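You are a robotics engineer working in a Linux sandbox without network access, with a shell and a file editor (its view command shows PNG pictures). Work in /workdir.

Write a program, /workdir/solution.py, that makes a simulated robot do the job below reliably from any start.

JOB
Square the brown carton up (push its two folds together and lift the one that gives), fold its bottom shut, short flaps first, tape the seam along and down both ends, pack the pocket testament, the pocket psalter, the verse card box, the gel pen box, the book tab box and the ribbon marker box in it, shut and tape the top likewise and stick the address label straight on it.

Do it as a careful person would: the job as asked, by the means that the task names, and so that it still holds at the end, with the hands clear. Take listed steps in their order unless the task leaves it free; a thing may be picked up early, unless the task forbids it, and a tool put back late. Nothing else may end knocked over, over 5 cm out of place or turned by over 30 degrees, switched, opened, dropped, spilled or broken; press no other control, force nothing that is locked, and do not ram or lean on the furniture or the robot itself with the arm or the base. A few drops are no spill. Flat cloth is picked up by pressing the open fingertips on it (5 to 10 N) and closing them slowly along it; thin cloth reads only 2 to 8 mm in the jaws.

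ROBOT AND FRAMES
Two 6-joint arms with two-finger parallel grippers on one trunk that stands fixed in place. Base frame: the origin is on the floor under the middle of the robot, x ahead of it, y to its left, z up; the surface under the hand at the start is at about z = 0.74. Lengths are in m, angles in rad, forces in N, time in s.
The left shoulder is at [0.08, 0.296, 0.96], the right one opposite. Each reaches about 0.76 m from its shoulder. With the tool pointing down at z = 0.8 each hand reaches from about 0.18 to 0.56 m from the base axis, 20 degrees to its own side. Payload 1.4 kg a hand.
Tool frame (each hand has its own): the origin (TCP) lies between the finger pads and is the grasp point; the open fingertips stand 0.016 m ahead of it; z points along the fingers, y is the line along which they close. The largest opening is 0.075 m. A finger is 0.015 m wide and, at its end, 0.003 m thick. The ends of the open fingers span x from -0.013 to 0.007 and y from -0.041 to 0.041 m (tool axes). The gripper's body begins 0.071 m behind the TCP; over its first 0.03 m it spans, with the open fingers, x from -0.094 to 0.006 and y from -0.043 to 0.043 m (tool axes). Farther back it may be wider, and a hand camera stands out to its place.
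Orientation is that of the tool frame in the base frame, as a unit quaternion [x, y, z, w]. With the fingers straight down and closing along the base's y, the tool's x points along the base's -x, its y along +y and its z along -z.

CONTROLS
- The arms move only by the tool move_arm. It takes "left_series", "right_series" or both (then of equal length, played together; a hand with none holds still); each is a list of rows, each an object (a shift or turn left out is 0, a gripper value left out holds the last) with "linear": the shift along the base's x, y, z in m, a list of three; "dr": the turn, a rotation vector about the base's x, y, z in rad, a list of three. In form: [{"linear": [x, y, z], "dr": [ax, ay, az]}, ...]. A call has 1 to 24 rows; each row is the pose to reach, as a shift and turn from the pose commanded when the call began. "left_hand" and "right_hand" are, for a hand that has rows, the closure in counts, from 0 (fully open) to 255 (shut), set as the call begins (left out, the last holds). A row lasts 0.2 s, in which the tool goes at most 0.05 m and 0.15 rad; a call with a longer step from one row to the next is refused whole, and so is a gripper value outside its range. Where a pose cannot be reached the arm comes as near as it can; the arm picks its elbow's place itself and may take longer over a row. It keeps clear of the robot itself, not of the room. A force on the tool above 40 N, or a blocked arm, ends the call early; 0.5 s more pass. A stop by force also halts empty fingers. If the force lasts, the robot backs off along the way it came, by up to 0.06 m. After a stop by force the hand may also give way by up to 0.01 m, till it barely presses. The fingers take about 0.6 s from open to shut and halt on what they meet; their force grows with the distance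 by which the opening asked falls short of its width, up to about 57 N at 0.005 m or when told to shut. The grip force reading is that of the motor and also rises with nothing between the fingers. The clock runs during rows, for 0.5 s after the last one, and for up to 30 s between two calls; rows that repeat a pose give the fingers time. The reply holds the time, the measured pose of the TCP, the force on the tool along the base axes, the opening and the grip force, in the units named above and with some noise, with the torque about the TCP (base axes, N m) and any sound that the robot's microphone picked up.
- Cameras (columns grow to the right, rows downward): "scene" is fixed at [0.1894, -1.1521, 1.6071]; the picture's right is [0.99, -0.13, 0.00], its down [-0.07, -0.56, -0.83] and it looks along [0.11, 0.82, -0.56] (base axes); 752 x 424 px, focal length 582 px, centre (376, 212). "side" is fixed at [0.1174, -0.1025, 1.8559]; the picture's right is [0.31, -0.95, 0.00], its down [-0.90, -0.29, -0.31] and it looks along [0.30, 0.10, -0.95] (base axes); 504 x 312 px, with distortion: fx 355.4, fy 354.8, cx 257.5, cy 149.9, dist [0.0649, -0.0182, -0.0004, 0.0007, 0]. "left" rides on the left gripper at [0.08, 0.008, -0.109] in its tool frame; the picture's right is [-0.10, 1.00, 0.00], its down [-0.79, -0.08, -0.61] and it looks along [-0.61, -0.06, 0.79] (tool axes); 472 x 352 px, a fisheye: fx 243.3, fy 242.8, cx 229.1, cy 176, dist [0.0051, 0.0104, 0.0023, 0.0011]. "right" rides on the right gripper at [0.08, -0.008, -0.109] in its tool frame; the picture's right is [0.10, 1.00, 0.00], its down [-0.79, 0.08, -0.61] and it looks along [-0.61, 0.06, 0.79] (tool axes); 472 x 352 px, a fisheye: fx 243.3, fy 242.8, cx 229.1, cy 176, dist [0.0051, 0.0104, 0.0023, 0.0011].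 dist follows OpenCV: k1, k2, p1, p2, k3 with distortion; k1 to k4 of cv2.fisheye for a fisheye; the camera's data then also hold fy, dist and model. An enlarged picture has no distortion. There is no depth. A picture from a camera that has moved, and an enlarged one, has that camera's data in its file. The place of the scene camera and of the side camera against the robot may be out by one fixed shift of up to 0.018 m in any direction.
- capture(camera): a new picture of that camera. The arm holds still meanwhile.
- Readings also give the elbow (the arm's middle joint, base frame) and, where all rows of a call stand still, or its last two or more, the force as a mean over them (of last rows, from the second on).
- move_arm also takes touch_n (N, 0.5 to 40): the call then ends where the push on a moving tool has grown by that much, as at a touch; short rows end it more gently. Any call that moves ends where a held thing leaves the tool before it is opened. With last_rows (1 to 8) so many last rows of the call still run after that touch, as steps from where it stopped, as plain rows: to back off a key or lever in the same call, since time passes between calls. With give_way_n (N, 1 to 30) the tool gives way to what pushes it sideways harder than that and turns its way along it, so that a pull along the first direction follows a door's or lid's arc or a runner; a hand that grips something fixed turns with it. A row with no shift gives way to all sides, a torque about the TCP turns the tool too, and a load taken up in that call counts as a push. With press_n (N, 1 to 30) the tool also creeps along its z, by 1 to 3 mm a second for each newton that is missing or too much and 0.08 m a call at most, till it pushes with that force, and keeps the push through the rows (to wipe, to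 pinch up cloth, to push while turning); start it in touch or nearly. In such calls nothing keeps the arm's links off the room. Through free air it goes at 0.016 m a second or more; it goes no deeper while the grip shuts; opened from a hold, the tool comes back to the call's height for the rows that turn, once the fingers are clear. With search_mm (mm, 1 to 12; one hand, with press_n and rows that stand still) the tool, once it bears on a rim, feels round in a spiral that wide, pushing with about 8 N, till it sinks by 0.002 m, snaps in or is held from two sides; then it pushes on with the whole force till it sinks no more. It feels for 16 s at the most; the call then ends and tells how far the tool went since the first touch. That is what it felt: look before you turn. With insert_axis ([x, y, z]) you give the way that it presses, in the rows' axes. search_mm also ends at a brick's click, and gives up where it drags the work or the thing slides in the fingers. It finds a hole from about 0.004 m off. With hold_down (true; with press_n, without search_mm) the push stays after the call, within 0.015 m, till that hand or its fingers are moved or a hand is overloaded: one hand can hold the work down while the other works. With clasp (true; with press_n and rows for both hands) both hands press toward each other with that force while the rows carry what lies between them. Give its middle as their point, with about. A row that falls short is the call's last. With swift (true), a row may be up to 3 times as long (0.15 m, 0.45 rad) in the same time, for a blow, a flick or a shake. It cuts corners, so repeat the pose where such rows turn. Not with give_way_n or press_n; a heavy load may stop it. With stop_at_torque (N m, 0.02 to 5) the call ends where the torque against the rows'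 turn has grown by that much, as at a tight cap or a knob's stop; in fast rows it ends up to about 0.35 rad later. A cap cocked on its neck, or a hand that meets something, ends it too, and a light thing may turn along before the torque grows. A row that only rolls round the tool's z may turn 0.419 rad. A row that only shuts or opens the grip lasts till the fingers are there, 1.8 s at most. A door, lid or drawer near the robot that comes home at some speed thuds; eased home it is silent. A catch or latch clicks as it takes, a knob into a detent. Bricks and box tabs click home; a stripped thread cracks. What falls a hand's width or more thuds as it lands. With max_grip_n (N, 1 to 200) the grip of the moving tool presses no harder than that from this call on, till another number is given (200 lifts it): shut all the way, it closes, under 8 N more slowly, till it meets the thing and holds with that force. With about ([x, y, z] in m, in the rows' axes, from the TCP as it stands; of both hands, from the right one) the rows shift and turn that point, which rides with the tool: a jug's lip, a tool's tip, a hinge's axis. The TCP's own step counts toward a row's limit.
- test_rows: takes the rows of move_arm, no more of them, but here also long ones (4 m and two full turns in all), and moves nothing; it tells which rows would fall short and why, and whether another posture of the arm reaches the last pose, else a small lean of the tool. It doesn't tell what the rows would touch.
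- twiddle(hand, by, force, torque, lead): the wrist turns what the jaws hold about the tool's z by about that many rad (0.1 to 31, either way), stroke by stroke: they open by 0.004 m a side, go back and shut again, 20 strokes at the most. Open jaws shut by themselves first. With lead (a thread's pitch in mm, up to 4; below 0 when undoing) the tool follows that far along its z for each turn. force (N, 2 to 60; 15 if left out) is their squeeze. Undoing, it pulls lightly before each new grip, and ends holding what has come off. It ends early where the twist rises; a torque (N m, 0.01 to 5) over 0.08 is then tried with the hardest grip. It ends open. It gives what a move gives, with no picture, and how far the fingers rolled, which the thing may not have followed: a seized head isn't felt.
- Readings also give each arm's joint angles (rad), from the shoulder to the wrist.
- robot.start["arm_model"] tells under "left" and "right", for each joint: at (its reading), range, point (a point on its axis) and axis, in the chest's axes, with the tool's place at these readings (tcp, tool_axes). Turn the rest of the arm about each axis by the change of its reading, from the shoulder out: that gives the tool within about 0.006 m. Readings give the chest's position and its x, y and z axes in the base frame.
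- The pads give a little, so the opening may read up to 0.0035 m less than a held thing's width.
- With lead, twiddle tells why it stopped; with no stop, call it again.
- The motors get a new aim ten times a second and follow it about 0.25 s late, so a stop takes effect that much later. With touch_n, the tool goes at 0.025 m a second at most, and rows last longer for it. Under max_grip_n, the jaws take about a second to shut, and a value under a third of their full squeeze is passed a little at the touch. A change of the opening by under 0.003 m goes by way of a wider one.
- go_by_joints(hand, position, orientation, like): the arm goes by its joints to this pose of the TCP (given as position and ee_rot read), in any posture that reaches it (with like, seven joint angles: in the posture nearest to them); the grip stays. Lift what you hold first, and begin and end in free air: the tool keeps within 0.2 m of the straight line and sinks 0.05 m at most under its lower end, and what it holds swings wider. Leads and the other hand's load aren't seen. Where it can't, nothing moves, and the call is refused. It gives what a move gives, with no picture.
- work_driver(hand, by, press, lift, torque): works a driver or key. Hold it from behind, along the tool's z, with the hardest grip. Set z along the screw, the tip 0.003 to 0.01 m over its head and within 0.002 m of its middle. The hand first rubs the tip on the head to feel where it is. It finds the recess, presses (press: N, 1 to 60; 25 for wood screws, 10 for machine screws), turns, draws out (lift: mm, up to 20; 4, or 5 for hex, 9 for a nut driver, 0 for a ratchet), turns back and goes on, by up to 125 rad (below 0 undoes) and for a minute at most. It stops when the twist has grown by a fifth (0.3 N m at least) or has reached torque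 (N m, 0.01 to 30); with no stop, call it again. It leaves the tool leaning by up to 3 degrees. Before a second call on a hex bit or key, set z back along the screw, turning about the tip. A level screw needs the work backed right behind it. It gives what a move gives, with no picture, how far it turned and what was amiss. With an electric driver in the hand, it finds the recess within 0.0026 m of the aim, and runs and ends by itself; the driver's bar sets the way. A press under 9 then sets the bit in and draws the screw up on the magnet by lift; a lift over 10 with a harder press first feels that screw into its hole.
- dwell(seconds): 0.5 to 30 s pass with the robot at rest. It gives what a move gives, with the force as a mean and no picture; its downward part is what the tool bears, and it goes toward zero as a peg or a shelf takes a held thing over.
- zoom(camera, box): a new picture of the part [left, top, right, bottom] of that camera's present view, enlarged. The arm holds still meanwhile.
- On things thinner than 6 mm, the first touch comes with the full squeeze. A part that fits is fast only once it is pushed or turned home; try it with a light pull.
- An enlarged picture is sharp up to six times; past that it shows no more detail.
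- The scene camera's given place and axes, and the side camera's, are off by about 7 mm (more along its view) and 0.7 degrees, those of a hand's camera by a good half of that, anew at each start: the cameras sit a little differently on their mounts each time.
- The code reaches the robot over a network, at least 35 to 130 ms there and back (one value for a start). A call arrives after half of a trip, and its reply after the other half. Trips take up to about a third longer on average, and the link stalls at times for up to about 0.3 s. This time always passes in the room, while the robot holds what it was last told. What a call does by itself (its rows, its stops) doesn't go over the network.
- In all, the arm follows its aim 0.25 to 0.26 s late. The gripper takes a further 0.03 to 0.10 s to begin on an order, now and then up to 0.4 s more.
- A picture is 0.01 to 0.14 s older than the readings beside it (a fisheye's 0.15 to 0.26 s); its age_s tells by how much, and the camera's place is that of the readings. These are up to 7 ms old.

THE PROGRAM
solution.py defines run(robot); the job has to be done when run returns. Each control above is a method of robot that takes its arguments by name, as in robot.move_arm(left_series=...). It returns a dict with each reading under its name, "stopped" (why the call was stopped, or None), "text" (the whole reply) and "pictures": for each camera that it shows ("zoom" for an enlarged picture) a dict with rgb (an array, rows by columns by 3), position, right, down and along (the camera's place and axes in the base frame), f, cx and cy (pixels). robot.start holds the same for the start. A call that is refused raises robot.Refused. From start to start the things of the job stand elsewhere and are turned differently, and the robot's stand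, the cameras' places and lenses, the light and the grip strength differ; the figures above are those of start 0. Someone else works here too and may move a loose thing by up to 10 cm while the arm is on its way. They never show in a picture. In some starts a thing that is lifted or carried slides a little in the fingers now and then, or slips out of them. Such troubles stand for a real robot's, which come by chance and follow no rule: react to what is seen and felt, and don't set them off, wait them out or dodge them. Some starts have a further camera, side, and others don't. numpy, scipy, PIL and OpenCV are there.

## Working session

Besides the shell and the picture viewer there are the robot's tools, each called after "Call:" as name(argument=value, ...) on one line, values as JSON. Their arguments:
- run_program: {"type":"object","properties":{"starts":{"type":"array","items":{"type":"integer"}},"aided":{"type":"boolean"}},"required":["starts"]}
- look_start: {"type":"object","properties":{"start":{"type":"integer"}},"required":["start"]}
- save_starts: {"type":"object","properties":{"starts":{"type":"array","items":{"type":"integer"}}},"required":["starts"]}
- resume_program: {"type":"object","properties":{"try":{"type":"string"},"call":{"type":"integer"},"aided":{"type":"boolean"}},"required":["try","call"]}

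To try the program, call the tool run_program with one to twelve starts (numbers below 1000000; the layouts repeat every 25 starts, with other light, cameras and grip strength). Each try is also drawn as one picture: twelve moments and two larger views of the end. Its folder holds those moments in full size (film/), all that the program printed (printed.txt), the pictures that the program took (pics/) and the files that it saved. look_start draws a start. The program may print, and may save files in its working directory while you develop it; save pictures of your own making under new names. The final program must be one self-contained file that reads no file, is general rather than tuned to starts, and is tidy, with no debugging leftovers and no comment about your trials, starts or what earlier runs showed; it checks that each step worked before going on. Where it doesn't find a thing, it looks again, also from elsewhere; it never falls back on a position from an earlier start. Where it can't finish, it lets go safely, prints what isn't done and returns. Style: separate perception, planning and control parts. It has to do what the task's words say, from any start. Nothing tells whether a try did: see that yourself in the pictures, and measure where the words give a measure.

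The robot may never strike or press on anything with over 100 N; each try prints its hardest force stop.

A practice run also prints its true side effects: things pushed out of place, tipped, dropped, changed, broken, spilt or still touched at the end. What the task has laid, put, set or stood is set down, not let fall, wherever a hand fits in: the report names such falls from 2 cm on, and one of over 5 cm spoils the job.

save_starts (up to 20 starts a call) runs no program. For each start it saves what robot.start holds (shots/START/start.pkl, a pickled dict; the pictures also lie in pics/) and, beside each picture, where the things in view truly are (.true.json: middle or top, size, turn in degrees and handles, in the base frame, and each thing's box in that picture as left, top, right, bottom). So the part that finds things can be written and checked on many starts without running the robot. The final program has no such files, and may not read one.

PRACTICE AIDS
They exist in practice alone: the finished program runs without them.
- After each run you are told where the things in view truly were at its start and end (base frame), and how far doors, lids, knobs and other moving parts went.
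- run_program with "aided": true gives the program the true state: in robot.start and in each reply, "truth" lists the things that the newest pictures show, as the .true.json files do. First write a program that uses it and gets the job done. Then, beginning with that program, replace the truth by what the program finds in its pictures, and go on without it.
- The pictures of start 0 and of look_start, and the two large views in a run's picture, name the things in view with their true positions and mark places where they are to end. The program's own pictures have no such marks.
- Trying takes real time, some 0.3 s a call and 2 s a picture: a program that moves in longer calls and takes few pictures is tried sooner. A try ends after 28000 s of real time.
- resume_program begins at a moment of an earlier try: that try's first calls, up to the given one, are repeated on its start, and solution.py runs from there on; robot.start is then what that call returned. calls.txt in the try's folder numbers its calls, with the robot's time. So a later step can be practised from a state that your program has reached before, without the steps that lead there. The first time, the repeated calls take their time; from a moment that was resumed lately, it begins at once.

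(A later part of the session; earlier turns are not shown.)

```bash
cd /workdir && cat src/50_planning.py src/60_control.py
```

```text
# ======================================================================================
# Planning: clearances, routes and the tuning of manoeuvres
# ======================================================================================

# A point of the tool that bears on a surface, where it is expected, and the surface's normal.
Contact = namedtuple("Contact", "point spot normal")


@dataclass
class Move:
    """Paths of one or both hands, played together."""

    paths: dict
    step: float = 0.04                                  # the longest shift in one row
    rest: int = 0                                       # rows of standing still at the end
    opening: dict = field(default_factory=dict)         # set as the move begins
    touch: tuple = ()                                   # what fingertips and load may touch
    ignore: tuple = ()                                  # what moves along, or is gone by then
    feel: dict = field(default_factory=dict)            # pressing hands -> the Contact at the end, or None

    def of(self, hand):
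        """One hand's share of the move."""
        return replace(self, paths={hand: self.paths[hand]},
                       opening={h: width for h, width in self.opening.items() if h == hand})


def gaps(centres, radii, solids):
    """The clearance between balls (... x n x 3) and the nearest solid."""
    nearest = np.full(centres.shape[:-1], 1.0)
    for solid in solids:
        local = np.abs((centres - origin(solid.pose)) @ solid.pose[:3, :3])
        if solid.form == "drum":
            local = vec(np.hypot(local[..., 0], local[..., 1]), 0, local[..., 2])
        beyond = local - solid.half
        nearest = np.minimum(nearest, norm(np.maximum(beyond, 0)) + np.minimum(beyond.max(-1), 0))
    return nearest - radii


def ball_gaps(a, a_radii, b, b_radii):
    squares = (a * a).sum(-1)[..., None] + (b * b).sum(-1)[..., None, :]
    distances = np.sqrt(np.maximum(squares - 2 * a @ np.swapaxes(b, -1, -2), 0))
    return (distances - a_radii[:, None] - b_radii).min((-1, -2))


def filling_balls(solids):
    centres, radii = [np.zeros((0, 3))], []
    for solid in solids:
        radius = max(solid.half.min(), 0.01)
        spans = np.maximum(solid.half - radius, 0) * (0.8 if solid.form == "drum" else 1.0)
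        axes = [np.linspace(-span, span, 1 + int(np.ceil(span / radius / 1.5))) for span in spans]
        grid = np.stack(np.meshgrid(*axes), -1).reshape(-1, 3)
        centres.append(place(solid.pose, grid))
        radii += [radius] * len(grid)
    return np.concatenate(centres), np.array(radii)


class Planner:
    """Rates moves by their room: 1 or more is comfortable, under 0 collides or is out of reach."""

    JOINT_ROOM, FREE_ROOM, WORK_ROOM, ARM_ROOM, SELF_ROOM = 0.1, 0.02, 0.008, 0.05, 0.02

    def __init__(self, world):
        self.world = world
        self.obstacles = world.obstacles()
        self.loads = {hand: filling_balls(world.load.get(hand, ())) for hand in HANDS}
        self.tools = {hand: world.tool(hand) for hand in HANDS}
        self.random = np.random.default_rng(0)

    def rooms(self, move, tools, opening):
        """The room of each pose (columns) in each respect (rows)."""
        near = [s for name, group in self.obstacles.items() for s in group
                if name in move.touch and name not in move.ignore]
        far = [s for name, group in self.obstacles.items() for s in group
               if name not in move.touch + move.ignore]
        rows, true, nominal = [], [], []
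        for hand, arm in self.world.arms.items():
            poses = path(move.paths.get(hand, tools[hand]))
            q, joint_room = arm.posture(poses)
            load, load_radii = self.loads[hand]
            balls = np.concatenate([arm.balls(q, opening[hand]), place(poses, load)], 1)
            radii = np.r_[BALL_RADIUS, load_radii]
            true += [balls, radii]
            nominal += [arm.balls(q, opening[hand], true=False), BALL_RADIUS]
            if hand in move.paths:
                held = np.arange(len(BALL_RADIUS), len(radii))
                whole, body, limb, tool = ((balls[:, part], radii[part]) for part in (
                    np.r_[MOVING_BALLS, held], BODY_BALLS, LIMB_BALLS, np.r_[TOOL_BALLS, held]))
                free = np.c_[gaps(*whole, far + STAND), gaps(*nominal[-2:], STAND)[:, MOVING_BALLS]]
                rows += [joint_room / self.JOINT_ROOM, free.min(-1) / self.FREE_ROOM,
                         gaps(*body, near).min(-1) / self.WORK_ROOM,
                         ball_gaps(*limb, *tool) / self.SELF_ROOM]
        return np.array(rows + [np.minimum(ball_gaps(*true), ball_gaps(*nominal)) / self.ARM_ROOM])

    def clearance(self, hand):
        """How far the arm and its load are now from the nearest thing."""
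        return self.rooms(Move({hand: self.tools[hand]}), self.tools, self.world.opening)[1, 0] * self.FREE_ROOM

    def rate(self, moves):
        """The least room of a manoeuvre, and a cost that sums up what is lacking."""
        tools, opening = dict(self.tools), dict(self.world.opening)
        least = []
        for move in moves.values():
            opening.update(move.opening)
            least += list(self.rooms(move, tools, opening).min(1))
            tools.update({hand: path(poses)[-1] for hand, poses in move.paths.items()})
        return min(least), (np.maximum(1 - np.array(least), 0) ** 2).sum()

    def descend(self, rate, starts, spread, low, high, rounds):
        """Random descent on the cost until the room is comfortable; gives room and argument."""
        room, cost, best = min(((*rate(x), x) for x in starts), key=lambda result: result[1])
        for _ in range(rounds):
            if room >= 0.95:
                break
            chosen = self.random.random(len(best)) < max(0.4, 1.5 / len(best))
            size = 10 ** self.random.uniform(-1.3, 0)
            x = np.clip(best + size * chosen * self.random.normal(0, spread, len(best)), low, high)
            result = rate(x)
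            if result[1] < cost:
                (room, cost), best = result, x
        return room, best

    def tune(self, build, rounds=250, **ranges):
        """The manoeuvre build(**values) with most room; ranges are (preferred, low, high)."""
        preferred, low, high = np.array(list(ranges.values()), float).T

        def rate(x):
            room, cost = self.rate(build(**dict(zip(ranges, x))))
            return room, cost + 0.3 * (((x - preferred) / (high - low)) ** 2).sum()

        room, best = self.descend(rate, [preferred], (high - low) / 2, low, high, rounds)
        values = dict(zip(ranges, best))
        return Plan(room, values, build(**values))

    def route(self, hand, goal, opening):
        """A path through free air from where the hand is to the goal, or None."""
        arm = self.world.arms[hand]
        first, last = arm.posture(path(self.tools[hand], goal))[0]
        opening = {**self.world.opening, hand: max(opening, self.world.opening[hand])}
        ends = self.rooms(Move({hand: path(self.tools[hand], goal)}), self.tools, opening)

        def through(vias):
            corners = np.vstack([first, vias.reshape(2, 6), last])
            marks = np.r_[0, np.cumsum(np.abs(np.diff(corners, axis=0) * LEVERS).max(1) + 1e-6)]
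            along = np.linspace(0, marks[-1], 2 + int(marks[-1] / 0.02))
            q = np.stack([np.interp(along, marks, joint) for joint in corners.T], 1)
            return arm.tool(q, sag=0.0), along

        def rate(vias):
            poses, along = through(vias)
            # Close to the ends no more room is asked for than the ends themselves have.
            asked = np.minimum(ends[:, :1] + 6 * along, ends[:, 1:] + 6 * (along[-1] - along))
            room = self.rooms(Move({hand: poses}), self.tools, opening) + 1 - np.minimum(asked, 1)
            return room.min(), (np.maximum(1 - room, 0) ** 2).sum() + along[-1]

        straight = np.linspace(first, last, 4)[1:3]
        starts = [(straight + lift * RAISE).ravel() for lift in (0, 0.2, 0.4, 0.7)]
        low, high = np.tile(JOINT_LOW + 0.1, 2), np.tile(JOINT_HIGH - 0.1, 2)
        room, vias = self.descend(rate, np.clip(starts, low, high), 0.6, low, high, 500)
        return through(vias)[0][1:] if room > 0.4 else None


Plan = namedtuple("Plan", "room values moves")
LEVERS = np.array([0.45, 0.45, 0.35, 0.25, 0.2, 0.15])      # how far a joint's turn moves the hand
RAISE = np.array([0, -1.0, 0, 0, 0, 0])                     # the joint motion that lifts the hand

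GAZE = at(0.08, 0, -0.109) @ Ry(-17)        # the middle of what a hand's camera sees past the fingers


def bearing(world, hand, target):
    """The direction, as a yaw, in which a point lies from an arm's foot."""
    outward = target - origin(world.arms[hand].foot)
    return np.degrees(np.arctan2(outward[1], outward[0]))


def plan_look(world, hand, target, distance, tilt, swing=0.0, roll=0.0):
    """Aim a hand's camera at a point, tilted from the vertical and swung out of the arm's plane."""
    facing = shift(target) @ Rz(bearing(world, hand, target))

    def build(distance, tilt, swing, roll):
        gaze = facing @ Rz(swing) @ Ry(-tilt) @ DOWN @ at(z=-distance) @ Rz(roll)
        return {"hover": Move({hand: gaze @ inverse(GAZE)})}

    return Planner(world).tune(build, distance=(distance, distance - 0.06, distance + 0.1),
                               tilt=(tilt, tilt - 35, tilt + 35), swing=(swing, swing - 35, swing + 35),
                               roll=(roll, roll - 30, roll + 30))


def plan_stand_back(world, hand):
    """Take a hand away from the carton; an empty one faces it from there."""
    if hand == "right" and world.hold is not None:
        return Plan(1.0, {}, {"hover": Move({hand: world.arms[hand].tool(GUN_STANDBY)})})
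    return plan_look(world, hand, origin(world.carton.middle), 0.42, 48, 15 * (hand == "right"))


GUN_STANDBY = np.array([-0.75, -0.35, -0.35, 0.45, 0.0, 0.0])

# Distance, tilt, swing and roll of the left hand's looks at the flat carton that together
# reveal the arm's errors; the right hand's are their mirror images.
CALIBRATION_LOOKS = ((0.27, 55, -50, 0), (0.3, 30, -25, 30), (0.27, 55, 0, 30), (0.35, 45, 25, 60),
                     (0.27, 55, -25, -60), (0.27, 45, -25, -90), (0.27, 45, 0, -30),
                     (0.27, 45, 50, -60), (0.27, 30, 75, -30))
# ======================================================================================
# Control
# ======================================================================================

class Control:
    """Plays moves on the robot and keeps the latest readings."""

    ROWS = 24
    LEAST_ROOM = -0.7       # the covering balls are this much more cautious than need be

    def __init__(self, robot, world):
        self.robot, self.world = robot, world
        self.reply = robot.start
        for hand in HANDS:
            world.aim[hand] = self.reading(hand)

    def reading(self, hand):
        return tool_reading(self.reply, hand)

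    def tool(self, hand):
        """Where the tool truly is, as far as the readings tell."""
        return self.world.arms[hand].true(self.reading(hand))

    def width(self, hand):
        return self.reply[f"{hand}_gripper_width"]

    def wait(self, seconds):
        self.reply = self.robot.dwell(seconds=seconds)

    def zoom(self, hand, box):
        self.wait(0.5)      # pictures lag behind the readings
        return self.robot.zoom(camera=hand, box=box)["pictures"]["zoom"]

    def play(self, *moves, **options):
        """Play moves one after the other; a stop or a row that falls short is a setback.

        As long as a hand presses on a surface, its moves are shifted to where that was last felt.
        """
        trim = {}
        for move in moves:
            trim = {hand: trim.get(hand, vec()) * (hand in move.feel) for hand in move.paths}
            self.follow(replace(move, paths={h: shift(trim[h]) @ poses for h, poses in move.paths.items()}), options)
            for hand, contact in move.feel.items():
                if contact:
                    off = place(self.tool(hand), [contact.point])[0] - contact.spot
                    require(abs(off @ contact.normal) < 0.033, f"the {hand} hand has found nothing to press on")
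                    trim[hand] += (off - trim[hand]) @ contact.normal * contact.normal

    def follow(self, move, options):
        arms, aim = self.world.arms, self.world.aim
        spin = min(0.13, 0.04 + 3 * move.step)
        true = subdivide({hand: path(self.world.tool(hand), poses)
                          for hand, poses in move.paths.items()}, move.step, spin)
        rows = subdivide({hand: path(aim[hand], arms[hand].reading(poses[1:]))
                          for hand, poses in true.items()}, 0.048, 0.145)
        rows = {hand: path(poses[1:], *[poses[-1]] * move.rest) for hand, poses in rows.items()}
        self.world.opening.update(move.opening)
        closures = {f"{hand}_hand": int(round(255 * (1 - opening / FULL_OPENING)))
                    for hand, opening in move.opening.items()}
        for first in range(0, max(map(len, rows.values())), self.ROWS):
            batch = {hand: poses[first:first + self.ROWS] for hand, poses in rows.items()}
            self.send(batch, {**closures, **options})

    def send(self, rows, options):
        series = {}
        for hand, poses in rows.items():
            steps = zip(*difference(self.world.aim[hand], poses))
            series[f"{hand}_series"] = [{"linear": move.tolist(), "dr": spin.tolist()}
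                                        for move, spin in steps]
        try:
            self.reply = self.robot.move_arm(**series, **options)
        except self.robot.Refused as refusal:
            raise Setback(refusal) from refusal
        lines = self.reply["text"].splitlines()
        trouble = self.reply["stopped"] or next((l for l in lines if "out of reach" in l), None)
        for hand, poses in rows.items():
            self.world.aim[hand] = self.reading(hand) if trouble else poses[-1]
        if trouble:
            raise Setback(trouble)

    def grip(self, hand, force=200):
        """Shut the fingers with at most that force; gives the width of what they hold."""
        still = Move({hand: self.world.tool(hand)}, rest=5, opening={hand: 0.0})
        self.play(still, max_grip_n=force)
        self.world.opening[hand] = self.width(hand)
        return self.width(hand)

    def grasp(self, hand, force, width):
        """Grip a thing of that width; if it is missed, open again."""
        if abs(self.grip(hand, force) - width) > 0.006:
            self.release(hand, min(width + 0.03, FULL_OPENING))
            raise Setback("the fingers have missed")

    def release(self, hand, opening):
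        self.world.load.pop(hand, None)
        self.play(Move({hand: self.world.tool(hand)}, rest=2, opening={hand: opening}), max_grip_n=200)

    def go(self, move):
        """Bring the hands to the poses of a move, one after the other, through free air."""
        waiting = list(move.paths)
        for rounds_left in (1, 0):
            for hand in list(waiting):
                own = move.of(hand)
                way = Planner(self.world).route(hand, path(own.paths[hand])[0], own.opening.get(hand, 0))
                if way is not None:
                    self.play(Move({hand: way}, 0.048, opening=own.opening))
                    waiting.remove(hand)
            require(not waiting or (rounds_left and len(waiting) < len(move.paths)), "a hand has no free way")

    def begin(self, plan):
        """Go to the start of a manoeuvre; gives its other moves."""
        require(plan.room > self.LEAST_ROOM, "there is no room for the hands")
        moves = dict(plan.moves)
        self.go(moves.pop("hover"))
        return moves

    def stand_back(self, *hands):
        for hand in hands or HANDS:
            self.begin(plan_stand_back(self.world, hand))

    def withdraw(self):
        """After a setback, draw each hand that is near something back and up."""
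        for hand in HANDS:
            tool = self.world.tool(hand)
            if Planner(self.world).clearance(hand) < 0.03:
                back = tool @ at(z=0 if hand in self.world.load else -0.03)
                with suppress(Setback):
                    self.play(Move({hand: at(z=[0.01, 0.07]) @ back}, 0.015))
```

```bash
cd /workdir && cat src/52_plan_carton.py
```

```text
# ======================================================================================
# Planning: squaring, tumbling and shutting the carton
# ======================================================================================

WORK_X, WORK_Y = (0.385, 0.385, 0.40, 0.43), -0.05      # the best place, by the carton's tumbles
LEFT_FOLD = 0.114
CLASP, LIGHT_CLASP = 11.0, 5.5      # the lighter one cannot buckle the carton while it is open
FLAP_PUSH = 9.5
FLANKS = {"left": (-0.69, 0.17, -0.7), "right": (0, -0.15, -0.99)}     # in the tool frame
ROOF = 48                           # the angle at which folded long flaps come to rest
OVERFOLD = 153                      # a flap bent this far springs back to level


def wall_corner(angle):
    """Where the right fold is (y, z) when the short walls stand at that angle."""
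    return -0.108 - 0.15 * cos(angle), 0.003 + 0.15 * sin(angle)


def brace(ground, pitch, y=LEFT_FOLD, z=0.0):
    """The left hand's shut fingers, set on the table against the left fold."""
    return ground @ at(0, y, z + 0.005 * sin(pitch)) @ Rx(-35) @ Ry(-pitch) @ DOWN @ at(y=0.002) @ FROM_TIP


def prop(ground, y, z, roll, pitch, depth=0.0):
    """The right hand's shut fingers, their flank against the right fold."""
    return ground @ at(0, y, z) @ Rx(roll) @ Ry(-pitch) @ DOWN @ at(0, -0.003 - 0.18 * depth, depth) @ FROM_TIP


def plan_crack(world, most):
    """Push the folds together with up to that force while lifting the right one; then work the creases."""
    ground, (left, right) = world.carton.ground, world.arms.values()
    work = dict(touch=("table",), ignore=("carton",))

    def build(left_pitch, right_pitch, left_x, right_x):
        on_left, on_right = partial(brace, ground @ at(left_x), left_pitch), partial(prop, ground @ at(right_x))

        def squeeze(lift, force):
            push = rotate(ground, unit(vec(left_x - right_x, 0.37, -lift - 0.005))) * force
            return {"left": left.pressing(on_left(), -push),
                    "right": right.pressing(on_right(-0.256, 0.004 + lift, -5, right_pitch), push)}

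        angle = np.r_[15:76:5, 70:29:-10]
        force = np.r_[np.interp(angle[:13], [15, 30, 50], [18, 12, 5]), [1] * 5]
        y, z = wall_corner(angle)
        push = rotate(ground, unit(vec(left_x - right_x, LEFT_FOLD - y, 0.003 - z))) * force[:, None]
        share = (angle - 15) / 75
        arc = on_right(y - 0.001, z, -5 - 10 * share, right_pitch + (12 - right_pitch / 2) * share,
                       0.004 - 0.002 * share)
        return {"hover": Move({"left": on_left(0.125, 0.05), "right": on_right(-0.27, 0.05, -5, right_pitch)},
                              opening=dict.fromkeys(HANDS, 0.0)),
                "lower": Move({"left": on_left(z=0.012), "right": on_right(-0.27, 0.004, -5, right_pitch)},
                              0.02, **work),
                "brace": Move({"left": on_left(z=-0.0005)}, 0.004, 1, **work),
                "meet": Move({"right": on_right(-0.253, 0.004, -5, right_pitch)}, 0.005, 1, **work),
                "load": Move(squeeze(0, 6), 0.008, **work),
                "lift": Move(squeeze(0.025, 14), 0.008, **work),
                "crack": Move(squeeze(0.025, most), 0.006, 1, **work),
                "crease": Move({"left": left.pressing(on_left(z=0 * z), -push * (1, 1, 0)),
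                                "right": right.pressing(arc, push)}, 0.016, **work),
                "free": Move({"left": on_left([0.118, 0.125], np.array([0.005, 0.05])),
                              "right": shift(rotate(ground, vec(0, -0.015, [0, 0.05]))) @ arc[-1]}, **work)}

    return Planner(world).tune(build, left_pitch=(0, 0, 20), right_pitch=(0, -10, 20),
                               left_x=(0, -0.03, 0.025), right_x=(0, -0.03, 0.025))


def plan_raise(world):
    """Straddle the lifted fold and carry it past upright, so that it springs back square."""
    start, (left, right) = world.carton.ground, world.arms.values()
    first = world.carton.wall
    work = dict(touch=("table",), ignore=("carton",))

    def build(y, left_pitch, right_pitch):
        end = on_table(start[0, 3], y)

        def fork(ground, angle, roll, lift=0.0, back=0.0):
            fold_y, fold_z = wall_corner(angle)
            return (ground @ at(0, fold_y + 0.043 - back, fold_z + 0.002 + lift) @ Rx(roll) @ Ry(-right_pitch)
                    @ DOWN @ at(-0.004, -0.025) @ FROM_TIP)

        def over(angle, down, sideways=0.0):
            tool = fork(end, angle, np.interp(angle, [100, 135], [25, 10]))
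            return {"right": right.pressing(tool, vec(0, sideways, -down))}

        up = np.linspace(first, 100, 24)
        ground = blend(start, end, np.interp(up, [55, 92], [0, 1]))
        lift = np.interp(up, [45, 55, 92, 100], [0, 0.008, 0.008, 0])
        push = rotate(ground, vec(y=np.interp(up, [30, 50, 90], [2, 6, 4])))
        carry = fork(ground, up, 25, 0.005 + lift, np.interp(up, [60, 90], [-0.008, 0]))
        on, back = np.arange(103, 137, 3), np.arange(135, 89, -5)
        return {"hover": Move({"left": brace(start, left_pitch, 0.125, 0.05),
                               "right": fork(start, first, 25, 0.04, 0.01)},
                              opening={"left": 0.0, "right": 0.05}, **work),
                "lower": Move({"left": brace(start, left_pitch, z=0.012),
                               "right": fork(start, first, 25, 0.005, 0.01)}, 0.02, **work),
                "brace": Move({"left": brace(start, left_pitch)}, 0.004, **work),
                "raise": Move({"left": left.pressing(brace(ground, left_pitch, z=lift), -push),
                               "right": right.pressing(carry, push)}, 0.01, 1, **work),
                "pin": Move(over(101, 13, 2.5), 0.005, 1, **work),
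                "clear": Move({"left": at(0, [0.015, 0.05, 0.16], [0.015, 0.1, 0.14])
                               @ brace(end, left_pitch)}, **work),
                "over": Move(over(on, np.interp(on, [100, 135], [13, 10]),
                                  np.interp(on, [100, 120], [2.5, 0])), 0.012, 22, **work),
                "back": Move(over(back, np.interp(back, [90, 135], [1, 5])), 0.015, **work),
                "free": Move({"right": at(0, [-0.02, -0.1], 0.045) @ over(90, 0)["right"]}, 0.015, **work)}

    low, high = world.zone[3] - 0.08, world.zone[3] - 0.01
    return Planner(world).tune(build, y=(np.clip(WORK_Y, low + 0.02, high - 0.02), low, high),
                               left_pitch=(0, 0, 25), right_pitch=(10, 5, 25))


def work_place(world, tumbles):
    """The ranges of x, y and yaw in which the hands and the tape gun reach all of the carton."""
    slack = np.array([0, -1, 1]) * (1 if tumbles % 2 else 3)
    x = np.clip(np.clip(WORK_X[tumbles], *world.zone[:2]) + 0.015 * slack, *world.zone[:2])
    y = np.clip(np.clip(WORK_Y, *world.zone[2:]) + (0, 0.015, 0.03) * slack, *world.zone[2:])
    return dict(x=x, y=y, yaw=np.interp(y[0], [-0.12, -0.05, 0.03], [1, 4, 8.5]) + 3 * slack)


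def destination(plan):
    return on_table(*(plan.values[key] for key in ("x", "y", "yaw")))


def at_work_place(world):
    ground = world.carton.ground
    ranges = np.array(list(work_place(world, world.carton.tumbles).values()))
    now = np.r_[origin(ground)[:2], heading(ground)]
    return np.all(np.abs(now - np.clip(now, ranges[:, 1], ranges[:, 2])) < (0.018, 0.025, 5))


def plan_carry(world, tumbles):
    """Clasp the carton by its short walls and bring it to the work place, close over the table.

    tumbles: 1 to give it a quarter turn on the way, top away from the robot, else 0.
    """
    carton = world.carton
    clasp = LIGHT_CLASP if carton.loose else CLASP + len(world.packed)
    top_edge = SHORT_HINGE if carton.tumbles % 2 else HALF_WIDTH
    work = dict(ignore=("carton", "packed"))

    def build(x, y, yaw, margin, nearer, spread, left_dip, right_dip, left_cone, right_cone, cone_gain):
        goal = replace(carton, ground=on_table(x, y, yaw), tumbles=carton.tumbles + tumbles)
        grasps = {"left": (left_dip, left_cone), "right": (right_dip, right_cone)}
        spot = at(-nearer, 0, top_edge - margin - spread / 2 * max(abs(cos(left_dip)), abs(cos(right_dip))))

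        def body(share):
            return blend(carton.middle, goal.middle, share) @ Ry(90 * (carton.tumbles + tumbles * share))

        def hands(share, gap=0.0, force=0.0, lift=0.0):
            share, paths = np.asarray(share, float), {}
            skew = (90 - carton.wall) * np.maximum(1 - 3 * share, 0)
            for hand, (dip, cone) in grasps.items():
                s, cone = SIDE[hand], np.minimum(cone + cone_gain * share, 48)
                wall = (at(z=lift) @ body(share) @ at(0, s * HALF_LENGTH, -HALF_WIDTH) @ Rx(skew)
                        @ at(0, s * (BOARD / 2 + np.asarray(gap)), HALF_WIDTH) @ Ry(-90 * carton.tumbles))
                tool = wall @ spot @ Ry(dip - 90) @ Rx(s * (cone - 90)) @ Rz(90 * s) @ DOWN @ at(-0.006) @ FROM_TIP
                paths[hand] = world.arms[hand].pressing(tool, rotate(body(share), vec(y=-s * np.asarray(force))))
            return paths

        share = np.linspace(0, 1, 7)
        swept = place(body(share) @ inverse(body(0)), all_corners(carton.solids()))
        lift = TABLE + 0.012 + 0.006 * tumbles - swept[..., 2].min(1)
        walls = {hand: Contact(TIP, place(tool, [TIP])[0], rotate(carton.ground, vec(y=1)))
                 for hand, tool in hands(0).items()}
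        return {"hover": Move(hands(0, 0.03, lift=0.02), opening=dict.fromkeys(HANDS, spread)),
                "near": Move(hands(0, 0.012), 0.02, **work),
                "clasp": Move(hands([0, 0], force=[0, clasp]), 0.006, 1, feel=walls, **work),
                "turn": Move(hands(share, force=clasp, lift=lift), 0.015, feel=dict.fromkeys(HANDS), **work),
                "land": Move(hands(1, force=clasp, lift=-0.001), 0.004, 1, feel=dict.fromkeys(HANDS), **work),
                "free": Move(hands([1, 1], [0.009, 0.018], lift=[0.006, 0.035]), 0.012, **work)}

    return Planner(world).tune(
        build, 400, **work_place(world, carton.tumbles + tumbles),
        margin=(0.55 * top_edge, 0.023, 0.66 * top_edge), nearer=(0.022 * (carton.tumbles == 2), -0.012, 0.03),
        spread=(0.052, 0.04, 0.057), left_dip=(38, 10, 65), right_dip=(28, 10, 65), left_cone=(35, 25, 46),
        right_cone=(42 if carton.tumbles == 2 else 35, 25, 46), cone_gain=(5 * tumbles, -10, 20))


def plan_true_up(world, overshoot):
    """Pinch the upright short flaps of the skewed carton, and bend it past square for a while."""
    carton = world.carton
    walls = np.r_[np.linspace(carton.wall, 90 + overshoot, 6), 90 + overshoot / 2, 90]
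    work = dict(ignore=("carton",))

    def build(x, y, yaw, swing, left_pitch, right_pitch, left_x, right_x):
        def corner(wall):
            return HALF_WIDTH * vec(-sin(wall), cos(wall))

        start = carton.middle @ at(-HALF_WIDTH) @ shift(-corner(carton.wall))
        goal = replace(carton, ground=on_table(x, y, yaw - swing * (walls - 90))).middle
        middle = path(blend(start, goal[5], np.linspace(0, 1, 6)), goal[6:])
        ways = {hand: middle @ shift(corner(walls) + vec(y=SIDE[hand] * HALF_LENGTH)) @ Rz(walls - 90)
                @ at(HALF_WIDTH + along, 0, SHORT_HINGE + FLAP - 0.016) @ Ry(-pitch) @ DOWN
                for hand, pitch, along in (("left", left_pitch, left_x), ("right", right_pitch, right_x))}

        def hands(part, lift=0.0):
            return {hand: at(z=lift) @ way[part] for hand, way in ways.items()}

        return {"hover": Move(hands(0, 0.055), opening=dict.fromkeys(HANDS, 0.05)),
                "lower": Move(hands(0), 0.02, 1, touch=("carton",)),
                "pinch": Move(hands(0), rest=5, opening=dict.fromkeys(HANDS, 0.0), **work),
                "bend": Move(hands(slice(6)), 0.01, 15, **work),
                "back": Move(hands(slice(6, 8)), 0.01, **work),
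                "open": Move(hands(7), rest=3, opening=dict.fromkeys(HANDS, 0.05), **work),
                "free": Move(hands(7, 0.055), 0.02, **work)}

    return Planner(world).tune(build, **work_place(world, 1), swing=(0.7, 0, 1), left_pitch=(20, 0, 38),
                               right_pitch=(20, 0, 38), left_x=(0, -0.035, 0.035), right_x=(0, -0.035, 0.035))


def on_short_flap(world, hand, angle, force=0.0, x=-0.015, radius=0.05, attitude=None):
    """A fingertip on the outside of the short flap on the hand's side."""
    s, angle, middle = SIDE[hand], np.asarray(angle, float), world.carton.middle
    along, out = vec(0, -s * sin(angle), cos(angle)), vec(0, s * cos(angle), sin(angle))
    spot = vec(x, s * HALF_LENGTH, SHORT_HINGE) + radius * along + 0.003 * out
    if attitude is None:
        attitude = Rx(-s * np.interp(angle, [0, 110, OVERFOLD], [42, 24, 8])) @ Ry(-11)
    push = -rotate(middle, out) * (np.clip(angle / 30, 0, 1) * force)[..., None]
    return world.arms[hand].pressing(middle @ shift(spot) @ attitude @ DOWN @ FROM_TIP, push)


def plan_short_flaps(world):
    """Fold the short flaps in.

    A short flap stays level only if it is bent far into the carton. Over the goods there is no
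    room for that, so there the right one is pinned down until the near flap covers it.
    """
    work = dict(ignore=("carton", "packed"))
    left, right = (partial(on_short_flap, world, hand) for hand in HANDS)
    fold, bend, back = np.linspace(-5, 108, 10), np.linspace(117, OVERFOLD, 5), [130, 110, 90, 90]
    out = at(z=[0, 0, 0, 0.105])

    def build(pin_x, pin_lean):
        moves = {"hover": Move({"left": at(y=0.03) @ left(0), "right": at(y=-0.03) @ right(0)},
                               opening=dict.fromkeys(HANDS, 0.0)),
                 "fold": Move({"left": left(fold, 3.5), "right": right(fold, 3.5)}, 0.01, **work)}
        if not world.packed:
            return {**moves,
                    "bend": Move({"left": left(bend, 3.5), "right": right(bend, 3.5)}, 0.012, 25, **work),
                    "out": Move({"left": out @ left(back), "right": out @ right(back)}, 0.03, **work)}
        pin = partial(right, x=pin_x, radius=0.055, attitude=Rx(pin_lean) @ Ry(-5) @ Rz(90))
        return {**moves,
                "bend": Move({"left": left(bend, 3.5)}, 0.012, 25, **work),
                "out": Move({"left": out @ left(back), "right": at(z=[0, 0, 0.04, 0.08]) @ right([80, 55, 55, 55])},
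                            0.03, **work),
                "turn": Move({"right": at(z=[0.08, 0]) @ pin(52)}, **work),
                "pin": Move({"right": pin([70, 90, 109, 109], [0, 2, 3, 12])}, 0.012, **work),
                "unpin": Move({"right": at(z=[0.01, 0.06, 0.125]) @ pin(109)}, 0.02, **work)}

    return Planner(world).tune(build, 30, pin_x=(0.028, 0.02, 0.04), pin_lean=(25, 12, 38))


def on_long_flap(world, hand, y, attitude, angle, force=0.0):
    """The left fingers on the near long flap, or the right ones on the far one.

    Two fingertips that face each other leave the empty carton in place. A lone one would slide
    down its flap, so there a slanted flank bears on the free edge until the tip takes over.
    """
    s, angle, middle = SIDE[hand], np.asarray(angle, float), world.carton.middle
    along, out = vec(s * sin(angle), 0, cos(angle)), vec(-s * cos(angle), 0, sin(angle))
    tip, steep = (FLAP - 0.019) * along + 0.004 * out, angle
    if world.packed:
        flank = unit(rotate(attitude, FLANKS[hand]) * (1, 0, 1))
        overlap = np.interp(angle, [0, 25], [0.032, 0.022])[..., None]
        tip = FLAP * along - overlap * flank + vec(-s * 0.004, 0, 0.003)
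        tip += out * np.maximum(0.003 - (tip * out).sum(-1, keepdims=True), 0)
        steep = np.maximum(np.degrees(np.arccos(flank[..., 2])) - 8, angle)
    push = vec(s * cos(steep), 0, -sin(steep)) * (np.clip(angle / 18, 0, 1) * force)[..., None]
    tool = middle @ at(-s * HALF_WIDTH, y, LONG_HINGE) @ shift(tip) @ attitude @ FROM_TIP
    return world.arms[hand].pressing(tool, rotate(middle, push))


def plan_long_flaps(world):
    """Fold the long flaps down; they spring back to lean toward each other like a roof."""
    work = dict(ignore=("carton", "packed"))
    near_y, far_y = (0.012, -0.025) if world.packed else (0.004, -0.004)

    def build(near_pitch, near_lean, far_pitch, far_lean):
        def hands(angle, force=0.0, lift=0.0):
            pitch = np.maximum(near_pitch, np.interp(angle, [45, 72, 90], [0, 18, 42]))
            near = on_long_flap(world, "left", near_y, Rx(-near_lean) @ Ry(-pitch) @ DOWN, angle, force)
            far = on_long_flap(world, "right", far_y, Rx(far_lean) @ Ry(-far_pitch) @ DOWN, angle, force)
            return {"left": at(z=lift) @ near, "right": at(z=lift) @ far}

        return {"hover": Move(hands(-14, lift=0.045), opening=dict.fromkeys(HANDS, 0.0)),
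                "lower": Move(hands(-14), 0.015, **work),
                "fold": Move(hands(np.linspace(0, 90, 11), FLAP_PUSH), 0.008, **work),
                "press": Move(hands(90, FLAP_PUSH + 5), 0.008, 20, **work),
                "free": Move(hands([75, 60, 45, 35, 35], lift=[0, 0, 0, 0.01, 0.06]), 0.015, **work)}

    near_pitch, far_pitch = ((3, -3, 9), (32, 26, 38)) if world.packed else ((42, 38, 50), (-12, -20, 6))
    return Planner(world).tune(build, 100, near_pitch=near_pitch, near_lean=(46, 38, 54),
                               far_pitch=far_pitch, far_lean=(52, 42, 60))
```

```bash
cd /workdir && cat dev/rig.py | head -150; cat tools/log tools/v tools/sol; tools/log '' 312 078 | sed -n '/== step 1/,$p' | cut -c1-260 | head -50
```

```text
"""dev wrapper: call counting, snapshots, logging, truth-backed perception"""
import sys;sys.path.insert(0,'/workdir/dev')
import sol,pickle,glob,time,traceback
from sol import *
from fake import explain,fmt
class Proxy:
    def __init__(s,robot,n=0):
        s.r=robot;s.n=n;s.start=robot.start;s.Refused=robot.Refused;s.truth={};s.seen={};s.note(robot.start)
        if 'left_position' not in s.start: s.start=s.dwell(seconds=.5)
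    def note(s,r):
        if r.get('truth'): s.seen={t['name']:t for t in r['truth']};s.truth.update(s.seen)
    def __getattr__(s,k):
        def f(**kw):
            r=getattr(s.r,k)(**kw);s.n+=1;s.note(r);return r
        return f
    def state(s,only=None):
        o=[]
        for n,t in sorted(s.seen.items()):
            if 'now' in t:
                if min(abs(t['now']),abs(t['now']-90))>2.5 and 'back wall' not in n and 'right wall' not in n:o.append(''.join(a[0] for a in n.split()[2:4])+f"={t['now']:.0f}")
            elif n in('brown carton',only) or (n=='address label' and len(JOB[0].world.packed)==6 and JOB[0].world.hold is None) or (n=='red tape gun' and JOB[0].world.hold is None):o.append(f"{n.split()[-1]}{t['centre']} y{t['yaw']} t{t['tilt']}")
        return ' '.join(o)
NAMES={};OPT=dict(shots=(),verbose=True)
_tune=Planner.tune
def tune(self,build,*a,**k):
    t=time.time();p=_tune(self,build,*a,**k);n=build.__qualname__.split('.')[0][5:]
    for key,m in p.moves.items(): m.label=f'{n}.{key}'
    if (p.room<.9 or (n!='look' and OPT['verbose'])) and not (n=='pick' and (a==(0,) or p.room<-1)): print(f' plan {n} {p.room:.2f} {time.time()-t:.1f}s',fmt(p.values),explain(self,p.moves,min(.9,p.room+.1)))
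    return p
Planner.tune=tune
def roller(c):
    j=JOB[0]
    if j.world.hold is None:return ' TIP'+''.join(str(np.round(place(inverse(j.world.carton.mouth),[place(c.tool(h),[TIP])[0]])[0]*1e3).astype(int)) for h in HANDS) if OPT.get('tips') else ''
    G=c.tool('right')@inverse(gun_grip(*j.world.hold));M=inverse(j.world.carton.mouth)@G;t=c.robot.seen.get('red tape gun')
    return f" ROLL{np.round(origin(M)*1e3).astype(int)} t{np.degrees(np.arctan2(M[1,0],-M[2,0])):.0f}"+(f" d{np.round((origin(j.S@shift(t['centre']))-origin(G@at(-.1415,.0505)))*1e3).astype(int)}" if t and hasattr(j,'S') else '')
_play=Control.play;_follow=Control.follow;LABS=[]
def play(self,*moves,**o):
    LABS[:]=[getattr(m,'label',None) for m in moves];self.heard=[];_play(self,*moves,**o)
def follow(self,m,o):
    lab=LABS.pop(0);self.ROWS=OPT.get('trace',{}).get(lab,24);n=len(self.heard)
    try:_follow(self,m,o)
    finally:
        if (lab or o or self.heard[n:]) and OPT['verbose']:
            s=''
            for h in m.paths:
                e=origin(self.tool(h))-origin(path(m.paths[h])[-1]);s+=f" {h[0]}:e{np.round(e*1e3).astype(int)} F{np.round(self.reply[h+'_ft_force']).astype(int)}"+(f" w={self.width(h)}" if o else '')
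            print(f"  #{self.robot.n} {lab}{s}{roller(self)}",''.join(h[0] for h in self.heard[n:]).upper(),'|',self.robot.state(OPT.get('item')))
    if lab in OPT.get('hand_shots',()): JOB[0].hands(lab)
    if lab in OPT['shots']: JOB[0].shot(lab)
    if lab in OPT.get('side_shots',()): JOB[0].shot(lab,cam='side')
Control.play=play;Control.follow=follow
_of=Move.of
def of(m,h):
    n=_of(m,h)
    if hasattr(m,'label'):n.label=m.label
    return n
Move.of=of
_send=Control.send
def send(self,rows,o):
    try:_send(self,rows,o)
    finally:self.heard+=[x for l in self.reply['text'].splitlines() if l.startswith('heard:') for x in l[6:].replace(',',' ').split()]
    if self.ROWS<24:
        print('     .',*[f"{h[0]}:e{np.round((origin(self.reading(h))-origin(rows[h][-1]))*1e3).astype(int)} F{np.round(self.reply[h+'_ft_force']).astype(int)}"+(f" q{np.degrees(self.reply[h+'_joint angles']).round().astype(int) if 0 else np.degrees(Arm(h).solve(self.reading(h))[0]).round().astype(int)} dq{np.degrees(Arm(h).solve(self.reading(h))[0]-Arm(h).solve(rows[h][-1])[0])[3:].round().astype(int)}" if OPT.get('joints') else '') for h in rows],roller(self),''.join(h[0] for h in self.heard).upper(),self.robot.state(OPT.get('item')))
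        if OPT.get('film')=='hands':JOB[0].hands('t')
        elif OPT.get('film'):JOB[0].shot('t')
Control.send=send
JOB=[None]
def err(A,B,m=360):return '%d,%d,%d'%(*((origin(A)-origin(B))[:2]*1e3).round(),round((heading(A)-heading(B)+m/2)%m-m/2))
def true_carton(T,tumbles):
    t=T['brown carton'];g=on_table(*t['centre'][:2],(t['yaw']+180)%180-90)@at([0,1,0,-1][tumbles]*HALF_WIDTH)
    f=lambda e:tuple(T.get(f'brown carton {w} {e} flap',{}).get('now',-1) for w in('front','left','back','right'))
    return Carton(getattr(JOB[0],'S',np.eye(4))@g,tumbles,T['brown carton left wall']['now'],f('bottom'),f('top'))
def cs(c):return f"t{c.tumbles} w{c.wall:.0f}"+(' '+'/'.join('%.0f'%a for a in c.upper_flaps) if c.tumbles%2 else '')
Q=[]
def spy(name,show):
    f=getattr(sol,name)
    def g(*a,**k):r=f(*a,**k);Q.append(show(r));return r
    setattr(sol,name,g)
spy('refine',lambda r:'%.2f'%r[1]+('@%.0f'%(1e3*norm(r[0])) if len(r[0])==2 else ''));spy('calibrate',lambda r:'%d views min %.2f med %.2f'%(len(r[2]),r[2].min(),np.median(r[2])));spy('taped_shares',lambda r:fmt({k[0]:v for k,v in r.items()}))
class Eyes(Scout):
    pics=[];depth=0
    def glance(s,h,X,r):
        c=s.cameras[h];p=s.control.zoom(h,c.box(s.world,X,r));s.pics.append(dict(pic=p,cam=pickle.dumps(c),world=pickle.dumps(s.world)));return c.view(s.world,p)
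    def compare(s,name,a,r):
        w=s.world;R=s.control.robot;T=R.truth;j=JOB[0]
        if name=='calibrate':
            if not w.carton:return
            if T:j.S=np.eye(4);j.S=w.carton.ground@inverse(true_carton(T,0).ground)
            return err(w.carton.ground,np.eye(4))+' J '+str(np.degrees([a.errors[3:6] for a in w.arms.values()]).round().astype(int).ravel())
        S=getattr(j,'S',np.eye(4));P=lambda n,yaw=90:S@shift(T[n]['centre'])@Rz(T[n]['yaw']+yaw)
        if name=='find_carton':
            o=f"{err(w.carton.ground,np.eye(4))} {cs(w.carton)}"
            if T:
                t=T['brown carton'];k=[c.tumbles for c in a or[w.carton] if (abs(t['tilt']-90)<30)==c.tumbles%2];c=true_carton(T,(k or[w.carton.tumbles])[0]);o+=f" true {err(w.carton.ground,c.ground)} {cs(c)}"
                if OPT.get('lean') and(r is None or c.tumbles!=w.carton.tumbles or norm(origin(c.ground)-origin(w.carton.ground))>.008 or abs(c.wall-w.carton.wall)>6 or c.tumbles%2 and np.abs(np.subtract(c.upper_flaps,w.carton.upper_flaps)).max()>25):
                    w.carton=c;o+=' LEANED'
            return o
        if name=='find_gun':return 'home '+err(w.gun,w.gun if w.gun_home is None else w.gun_home)+(' true '+err(w.gun,P('red tape gun',0)@at(.1415,-.0505)) if 'red tape gun' in T else '')
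        if name=='find_hold':
            G=s.control.tool('right')@inverse(gun_grip(*w.hold));t=R.seen.get('red tape gun')
            return '%.0f %.0f %.0f'%tuple(w.hold*(1,1e3,1e3))+(f" true {((origin(G@at(-.1415,.0505))-origin(P('red tape gun')))*1e3).round()} tilt {np.degrees(np.arccos(abs(G[2,2]))):.0f}/{t['tilt']} yaw {heading(G):.0f}/{t['yaw']}" if t else '')
        if name=='find_label':return err(w.feeder,P('address label')) if 'address label' in T else ''
        if name=='overview':return ' '.join(err(g,P(n),180) for n,g in w.items.items() if n in T)
        if name=='find_item':OPT['item']=a[0];return err(w.items[a[0]],np.eye(4),180)+(' true '+err(w.items[a[0]],P(a[0]),180) if a[0] in T else '')
        if name=='find_packed':return str(r)+(' '+err(w.packed[a[0]],Rz(90),180)+(' true '+err(w.carton.ground@w.packed[a[0]],P(a[0]),180) if a[0] in T else '') if r else '')
        if name=='sights':return str(r)+(' true '+err(w.items[a[0]],P(a[0]),180) if a[0] in T else '')
        if name=='label_on_carton':return None if r is None else err(r,Rz(90))
        return r
def logged(name):
    def g(s,*a,**k):
        r=e=None;t=time.process_time();n=len(s.pics);before=pickle.dumps(s.world);del Q[:]
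        try:r=getattr(Scout,name)(s,*a,**k)
        except Setback as x:e=x
        R=s.control.robot;o=s.compare(name,a,r);j=JOB[0]
        print(f'  {"?" if e else "*"}{R.n} {name} {o} q',*Q,f'{time.process_time()-t:.0f}s');del Q[:]
        if s.pics[n:]:pickle.dump(dict(pics=s.pics[n:],args=a,truth=R.truth,S=getattr(j,'S',None),before=before,after=pickle.dumps(s.world),reply={k:v for k,v in s.control.reply.items() if k!='pictures'}),open(f'see_{R.n:04d}_{name}.pkl','wb'))
        del s.pics[n:]
        if OPT.get('lean'):
            if name in('stayed','sees_packed'):return True
            if name=='bare_parts':return set()
            if name=='find_carton' and e:return []
        if e:raise e
        return r
    setattr(Eyes,name,g)
for n in('calibrate','stayed','find_carton','bare_parts','find_gun','find_hold','find_label','label_on_carton','overview','find_item','sights','find_packed'):logged(n)
class Dev(Job):
    k=0
    def __init__(s,robot):sol.Scout=lambda c:0;Job.__init__(s,robot);s.scout=Eyes.__new__(Eyes);s.scout.control,s.scout.world=s.control,s.world
    def hands(s,name):
        s.k+=1;cv2.imwrite(f'v{s.k:02d}_{name}.png',np.vstack([s.control.robot.capture(camera=h)['pictures'][h]['rgb'] for h in HANDS])[:,:,::-1])
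    def shot(s,name,X=None,r=.25,cam=None):
        cam=cam or OPT.get('cam','scene');R=s.control.robot
        if cam=='side' and 'side' not in OPT: OPT['side']=R.capture(camera='side')['pictures']['side']
        p=s.scene_data if cam=='scene' else OPT['side'];H,W=p['rgb'].shape[:2];X=origin(s.world.carton.mouth) if X is None else X
        c=(X-p['position'])@np.c_[p['right'],p['down'],p['along']];u=np.array([p['cx'],p['cy']])+p['f']*c[:2]/c[2];r=r*p['f']/c[2]
        z=R.zoom(camera=cam,box=[int(max(0,u[0]-r)),int(max(0,u[1]-r*.8)),int(min(W-1,u[0]+r)),int(min(H-1,u[1]+r*.8))])['pictures']['zoom']
        s.k+=1;cv2.imwrite(f'v{s.k:02d}_{name}.png'.replace(' ',''),z['rgb'][:,:,::-1]);return z
_withdraw=Control.withdraw
def withdraw(c):
    if c.world.carton:JOB[0].shot(f'setback{c.robot.n}',r=.4)
    _withdraw(c)
Control.withdraw=withdraw
def run(robot,src=None,step=0,upto=99,tries=None,**opt):
    OPT.update(opt);R=Proxy(robot);sys.stdout=open('log.txt','w',buffering=1)
    job=JOB[0]=Dev(R)
    if tries:Dev.TRIES=tries
    if src:
        n,truth,job.scout.cameras,st=pickle.load(open(glob.glob(f'/workdir/runs/{src}/snap{step:02d}.pkl')[0],'rb'))
        R.n+=n;R.truth={**truth,**R.truth} if R.truth else {};job.world.__dict__.update(st.pop('world').__dict__);job.__dict__.update(st);job.k=0
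    else: job.scene_data=robot.start['pictures']['scene'];Scout.__init__(job.scout,job.control)
#!/bin/bash
# log pattern [start] [run]: the dev log of the last run (of that start)
d=$(ls -d /workdir/runs/${3:-*}_start${2:-*} | sort -V | tail -1)
grep -E "${1:-.}" $d/log.txt | sed 's/  */ /g; s/\[ /[/g; s/, /,/g; s/ 0\./ ./g; s/find_//' | cut -c1-${W:-170}
#!/bin/bash
# v cols width [glob] [start] [run]: montage of the pictures saved by a run
d=$(ls -d /workdir/runs/${5:-*}_start${4:-*} | sort -V | tail -1)
python3 /workdir/tools/mont.py a $1 $2 $(eval ls $d/${3:-v*}.png)
#!/bin/bash
# sol 'args': writes a dev solution.py and rebuilds
/workdir/tools/build; printf "import sys; sys.path.insert(0,'/workdir/dev')\nimport rig\ndef run(robot): rig.run(robot,$1)\n" > /workdir/solution.py
== step 1 call 81 172s cpu 18 square the carton
 plan crack .16 7.2s left_pitch=20 right_pitch=-2.01 left_x=-0.03 right_x=0.0201 brace:l.free[0]=0.16(finger/testament) crease:l.free[13]=0.25(finger/testament)
 *88 stayed True q .92@1 0s
 #89 crack.lower l:e[-1 -1 1] F[0 1 4] r:e[0 -1 3] F[0 0 2] | carton[0.389,0.088,0.742] y-77.0 t0 gun[0.425,-0.261,0.769] y3.0 t0
 #90 crack.brace l:e[-1 -1 2] F[-4 6 14] | carton[0.389,0.088,0.742] y-77.0 t0 gun[0.425,-0.261,0.769] y3.0 t0
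 #91 crack.meet r:e[2 -6 1] F[-7 -5 2] | carton[0.386,0.089,0.742] y-76.0 t0 gun[0.425,-0.261,0.769] y3.0 t0
 #92 crack.load l:e[-7 7 -7] F[-6 12 6] r:e[7 -18 0] F[-1 -7 4] | carton[0.385,0.09,0.743] y-76.0 t1 gun[0.425,-0.261,0.769] y3.0 t0
 #93 crack.lift l:e[-15 20 -20] F[-6 14 7] r:e[15 -37 -3] F[2 -14 -1] | carton[0.385,0.09,0.75] y-76.0 t3 gun[0.425,-0.261,0.769] y3.0 t0
 #94 crack.crack l:e[-23 41 -49] F[-16 29 3] r:e[31 -77 -12] F[11 -25 0] | carton[0.385,0.09,0.75] y-76.0 t3 gun[0.425,-0.261,0.769] y3.0 t0
 #96 crack.crease l:e[-2 0 1] F[-4 3 6] r:e[2 -11 4] F[3 -2 2] | carton[0.384,0.092,0.765] y-77.0 t11 gun[0.425,-0.261,0.769] y3.0 t0
 #97 crack.free l:e[-2 -1 -1] F[2 -1 -4] r:e[-1 0 -5] F[2 2 -3] | carton[0.385,0.089,0.742] y-76.0 t0 gun[0.425,-0.261,0.769] y3.0 t0
 *103 carton 390,91,14 t0 w2 true -1,0,0 t0 w2 q .91 .91 1s
square the carton: the fold has not given
 plan crack .15 13.5s left_pitch=20 right_pitch=-2.53 left_x=-0.0257 right_x=0.0185 brace:l.free[0]=0.15(finger/testament) crease:l.free[13]=0.24(finger/testament)
 *112 stayed True q .86@1 0s
 #113 crack.lower l:e[-1 0 0] F[0 2 3] r:e[0 1 3] F[-1 0 2] | carton[0.385,0.089,0.742] y-76.0 t0 gun[0.425,-0.261,0.769] y3.0 t0
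 #114 crack.brace l:e[-2 0 2] F[-8 7 15] | carton[0.385,0.089,0.742] y-76.0 t0 gun[0.425,-0.261,0.769] y3.0 t0
 #115 crack.meet r:e[2 -5 1] F[-6 -5 2] | carton[0.381,0.092,0.742] y-76.0 t0 gun[0.425,-0.261,0.769] y3.0 t0
 #116 crack.load l:e[-8 8 -7] F[-5 14 13] r:e[8 -17 1] F[10 -2 1] | carton[0.381,0.092,0.743] y-75.0 t0 gun[0.425,-0.261,0.769] y3.0 t0
 #117 crack.lift l:e[-13 19 -20] F[-5 11 3] r:e[16 -38 -3] F[9 -13 -2] | carton[0.383,0.09,0.749] y-75.0 t3 gun[0.425,-0.261,0.769] y3.0 t0
 #118 crack.crack l:e[-23 46 -55] F[1 2 4] r:e[41 -89 -11] F[-1 0 0] | carton[0.384,0.089,0.742] y-75.0 t0 gun[0.425,-0.261,0.769] y3.0 t0
stopped in row 11 (right hand): the arm was blocked; the commanded pose is now the measured one
 *129 carton 389,89,16 t0 w2 true -1,1,0 t0 w2 q .93 .94 1s
square the carton: the fold has not given
 plan crack .16 12.1s left_pitch=20 right_pitch=-2.04 left_x=-0.022 right_x=0.0152 brace:l.free[0]=0.16(finger/testament) crease:l.free[13]=0.25(finger/testament)
 *138 stayed True q .87@1 0s
 #139 crack.lower l:e[1 -4 3] F[0 0 5] r:e[-5 7 6] F[-3 -1 7] | carton[0.384,0.087,0.746] y-74.0 t2 gun[0.425,-0.261,0.769] y3.0 t0
 #140 crack.brace l:e[7 -5 6] F[-5 7 16] | carton[0.388,0.086,0.742] y-76.0 t0 gun[0.425,-0.261,0.769] y3.0 t0
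 #141 crack.meet r:e[-4 -8 10] F[6 -3 11] | carton[0.388,0.086,0.742] y-76.0 t0 gun[0.425,-0.261,0.769] y3.0 t0
 #142 crack.load l:e[1 4 -3] F[-6 13 17] r:e[1 -20 10] F[-2 -9 14] | carton[0.388,0.085,0.742] y-76.0 t0 gun[0.425,-0.261,0.769] y3.0 t0
 #143 crack.lift l:e[0 -3 1] F[-2 1 1] r:e[-4 5 -2] F[3 0 -2] | carton[0.387,0.086,0.742] y-76.0 t0
 #144 crack.crack l:e[0 -1 0] F[0 0 -3] r:e[-5 6 -3] F[6 2 -1] | carton[0.387,0.086,0.742] y-76.0 t0
 #146 crack.crease l:e[6 -7 7] F[0 0 4] r:e[-4 9 2] F[-8 -4 0] | carton[0.387,0.086,0.742] y-76.0 t0
 #147 crack.free l:e[1 -2 1] F[-1 -2 -4] r:e[-4 9 -3] F[-2 -1 -2] | carton[0.386,0.088,0.742] y-76.0 t0 gun[0.425,-0.261,0.769] y3.0 t0
 *153 carton 391,90,15 t0 w2 true -1,1,1 t0 w2 q .92 .92 1s
square the carton: the fold has not given
FAIL gave up
```

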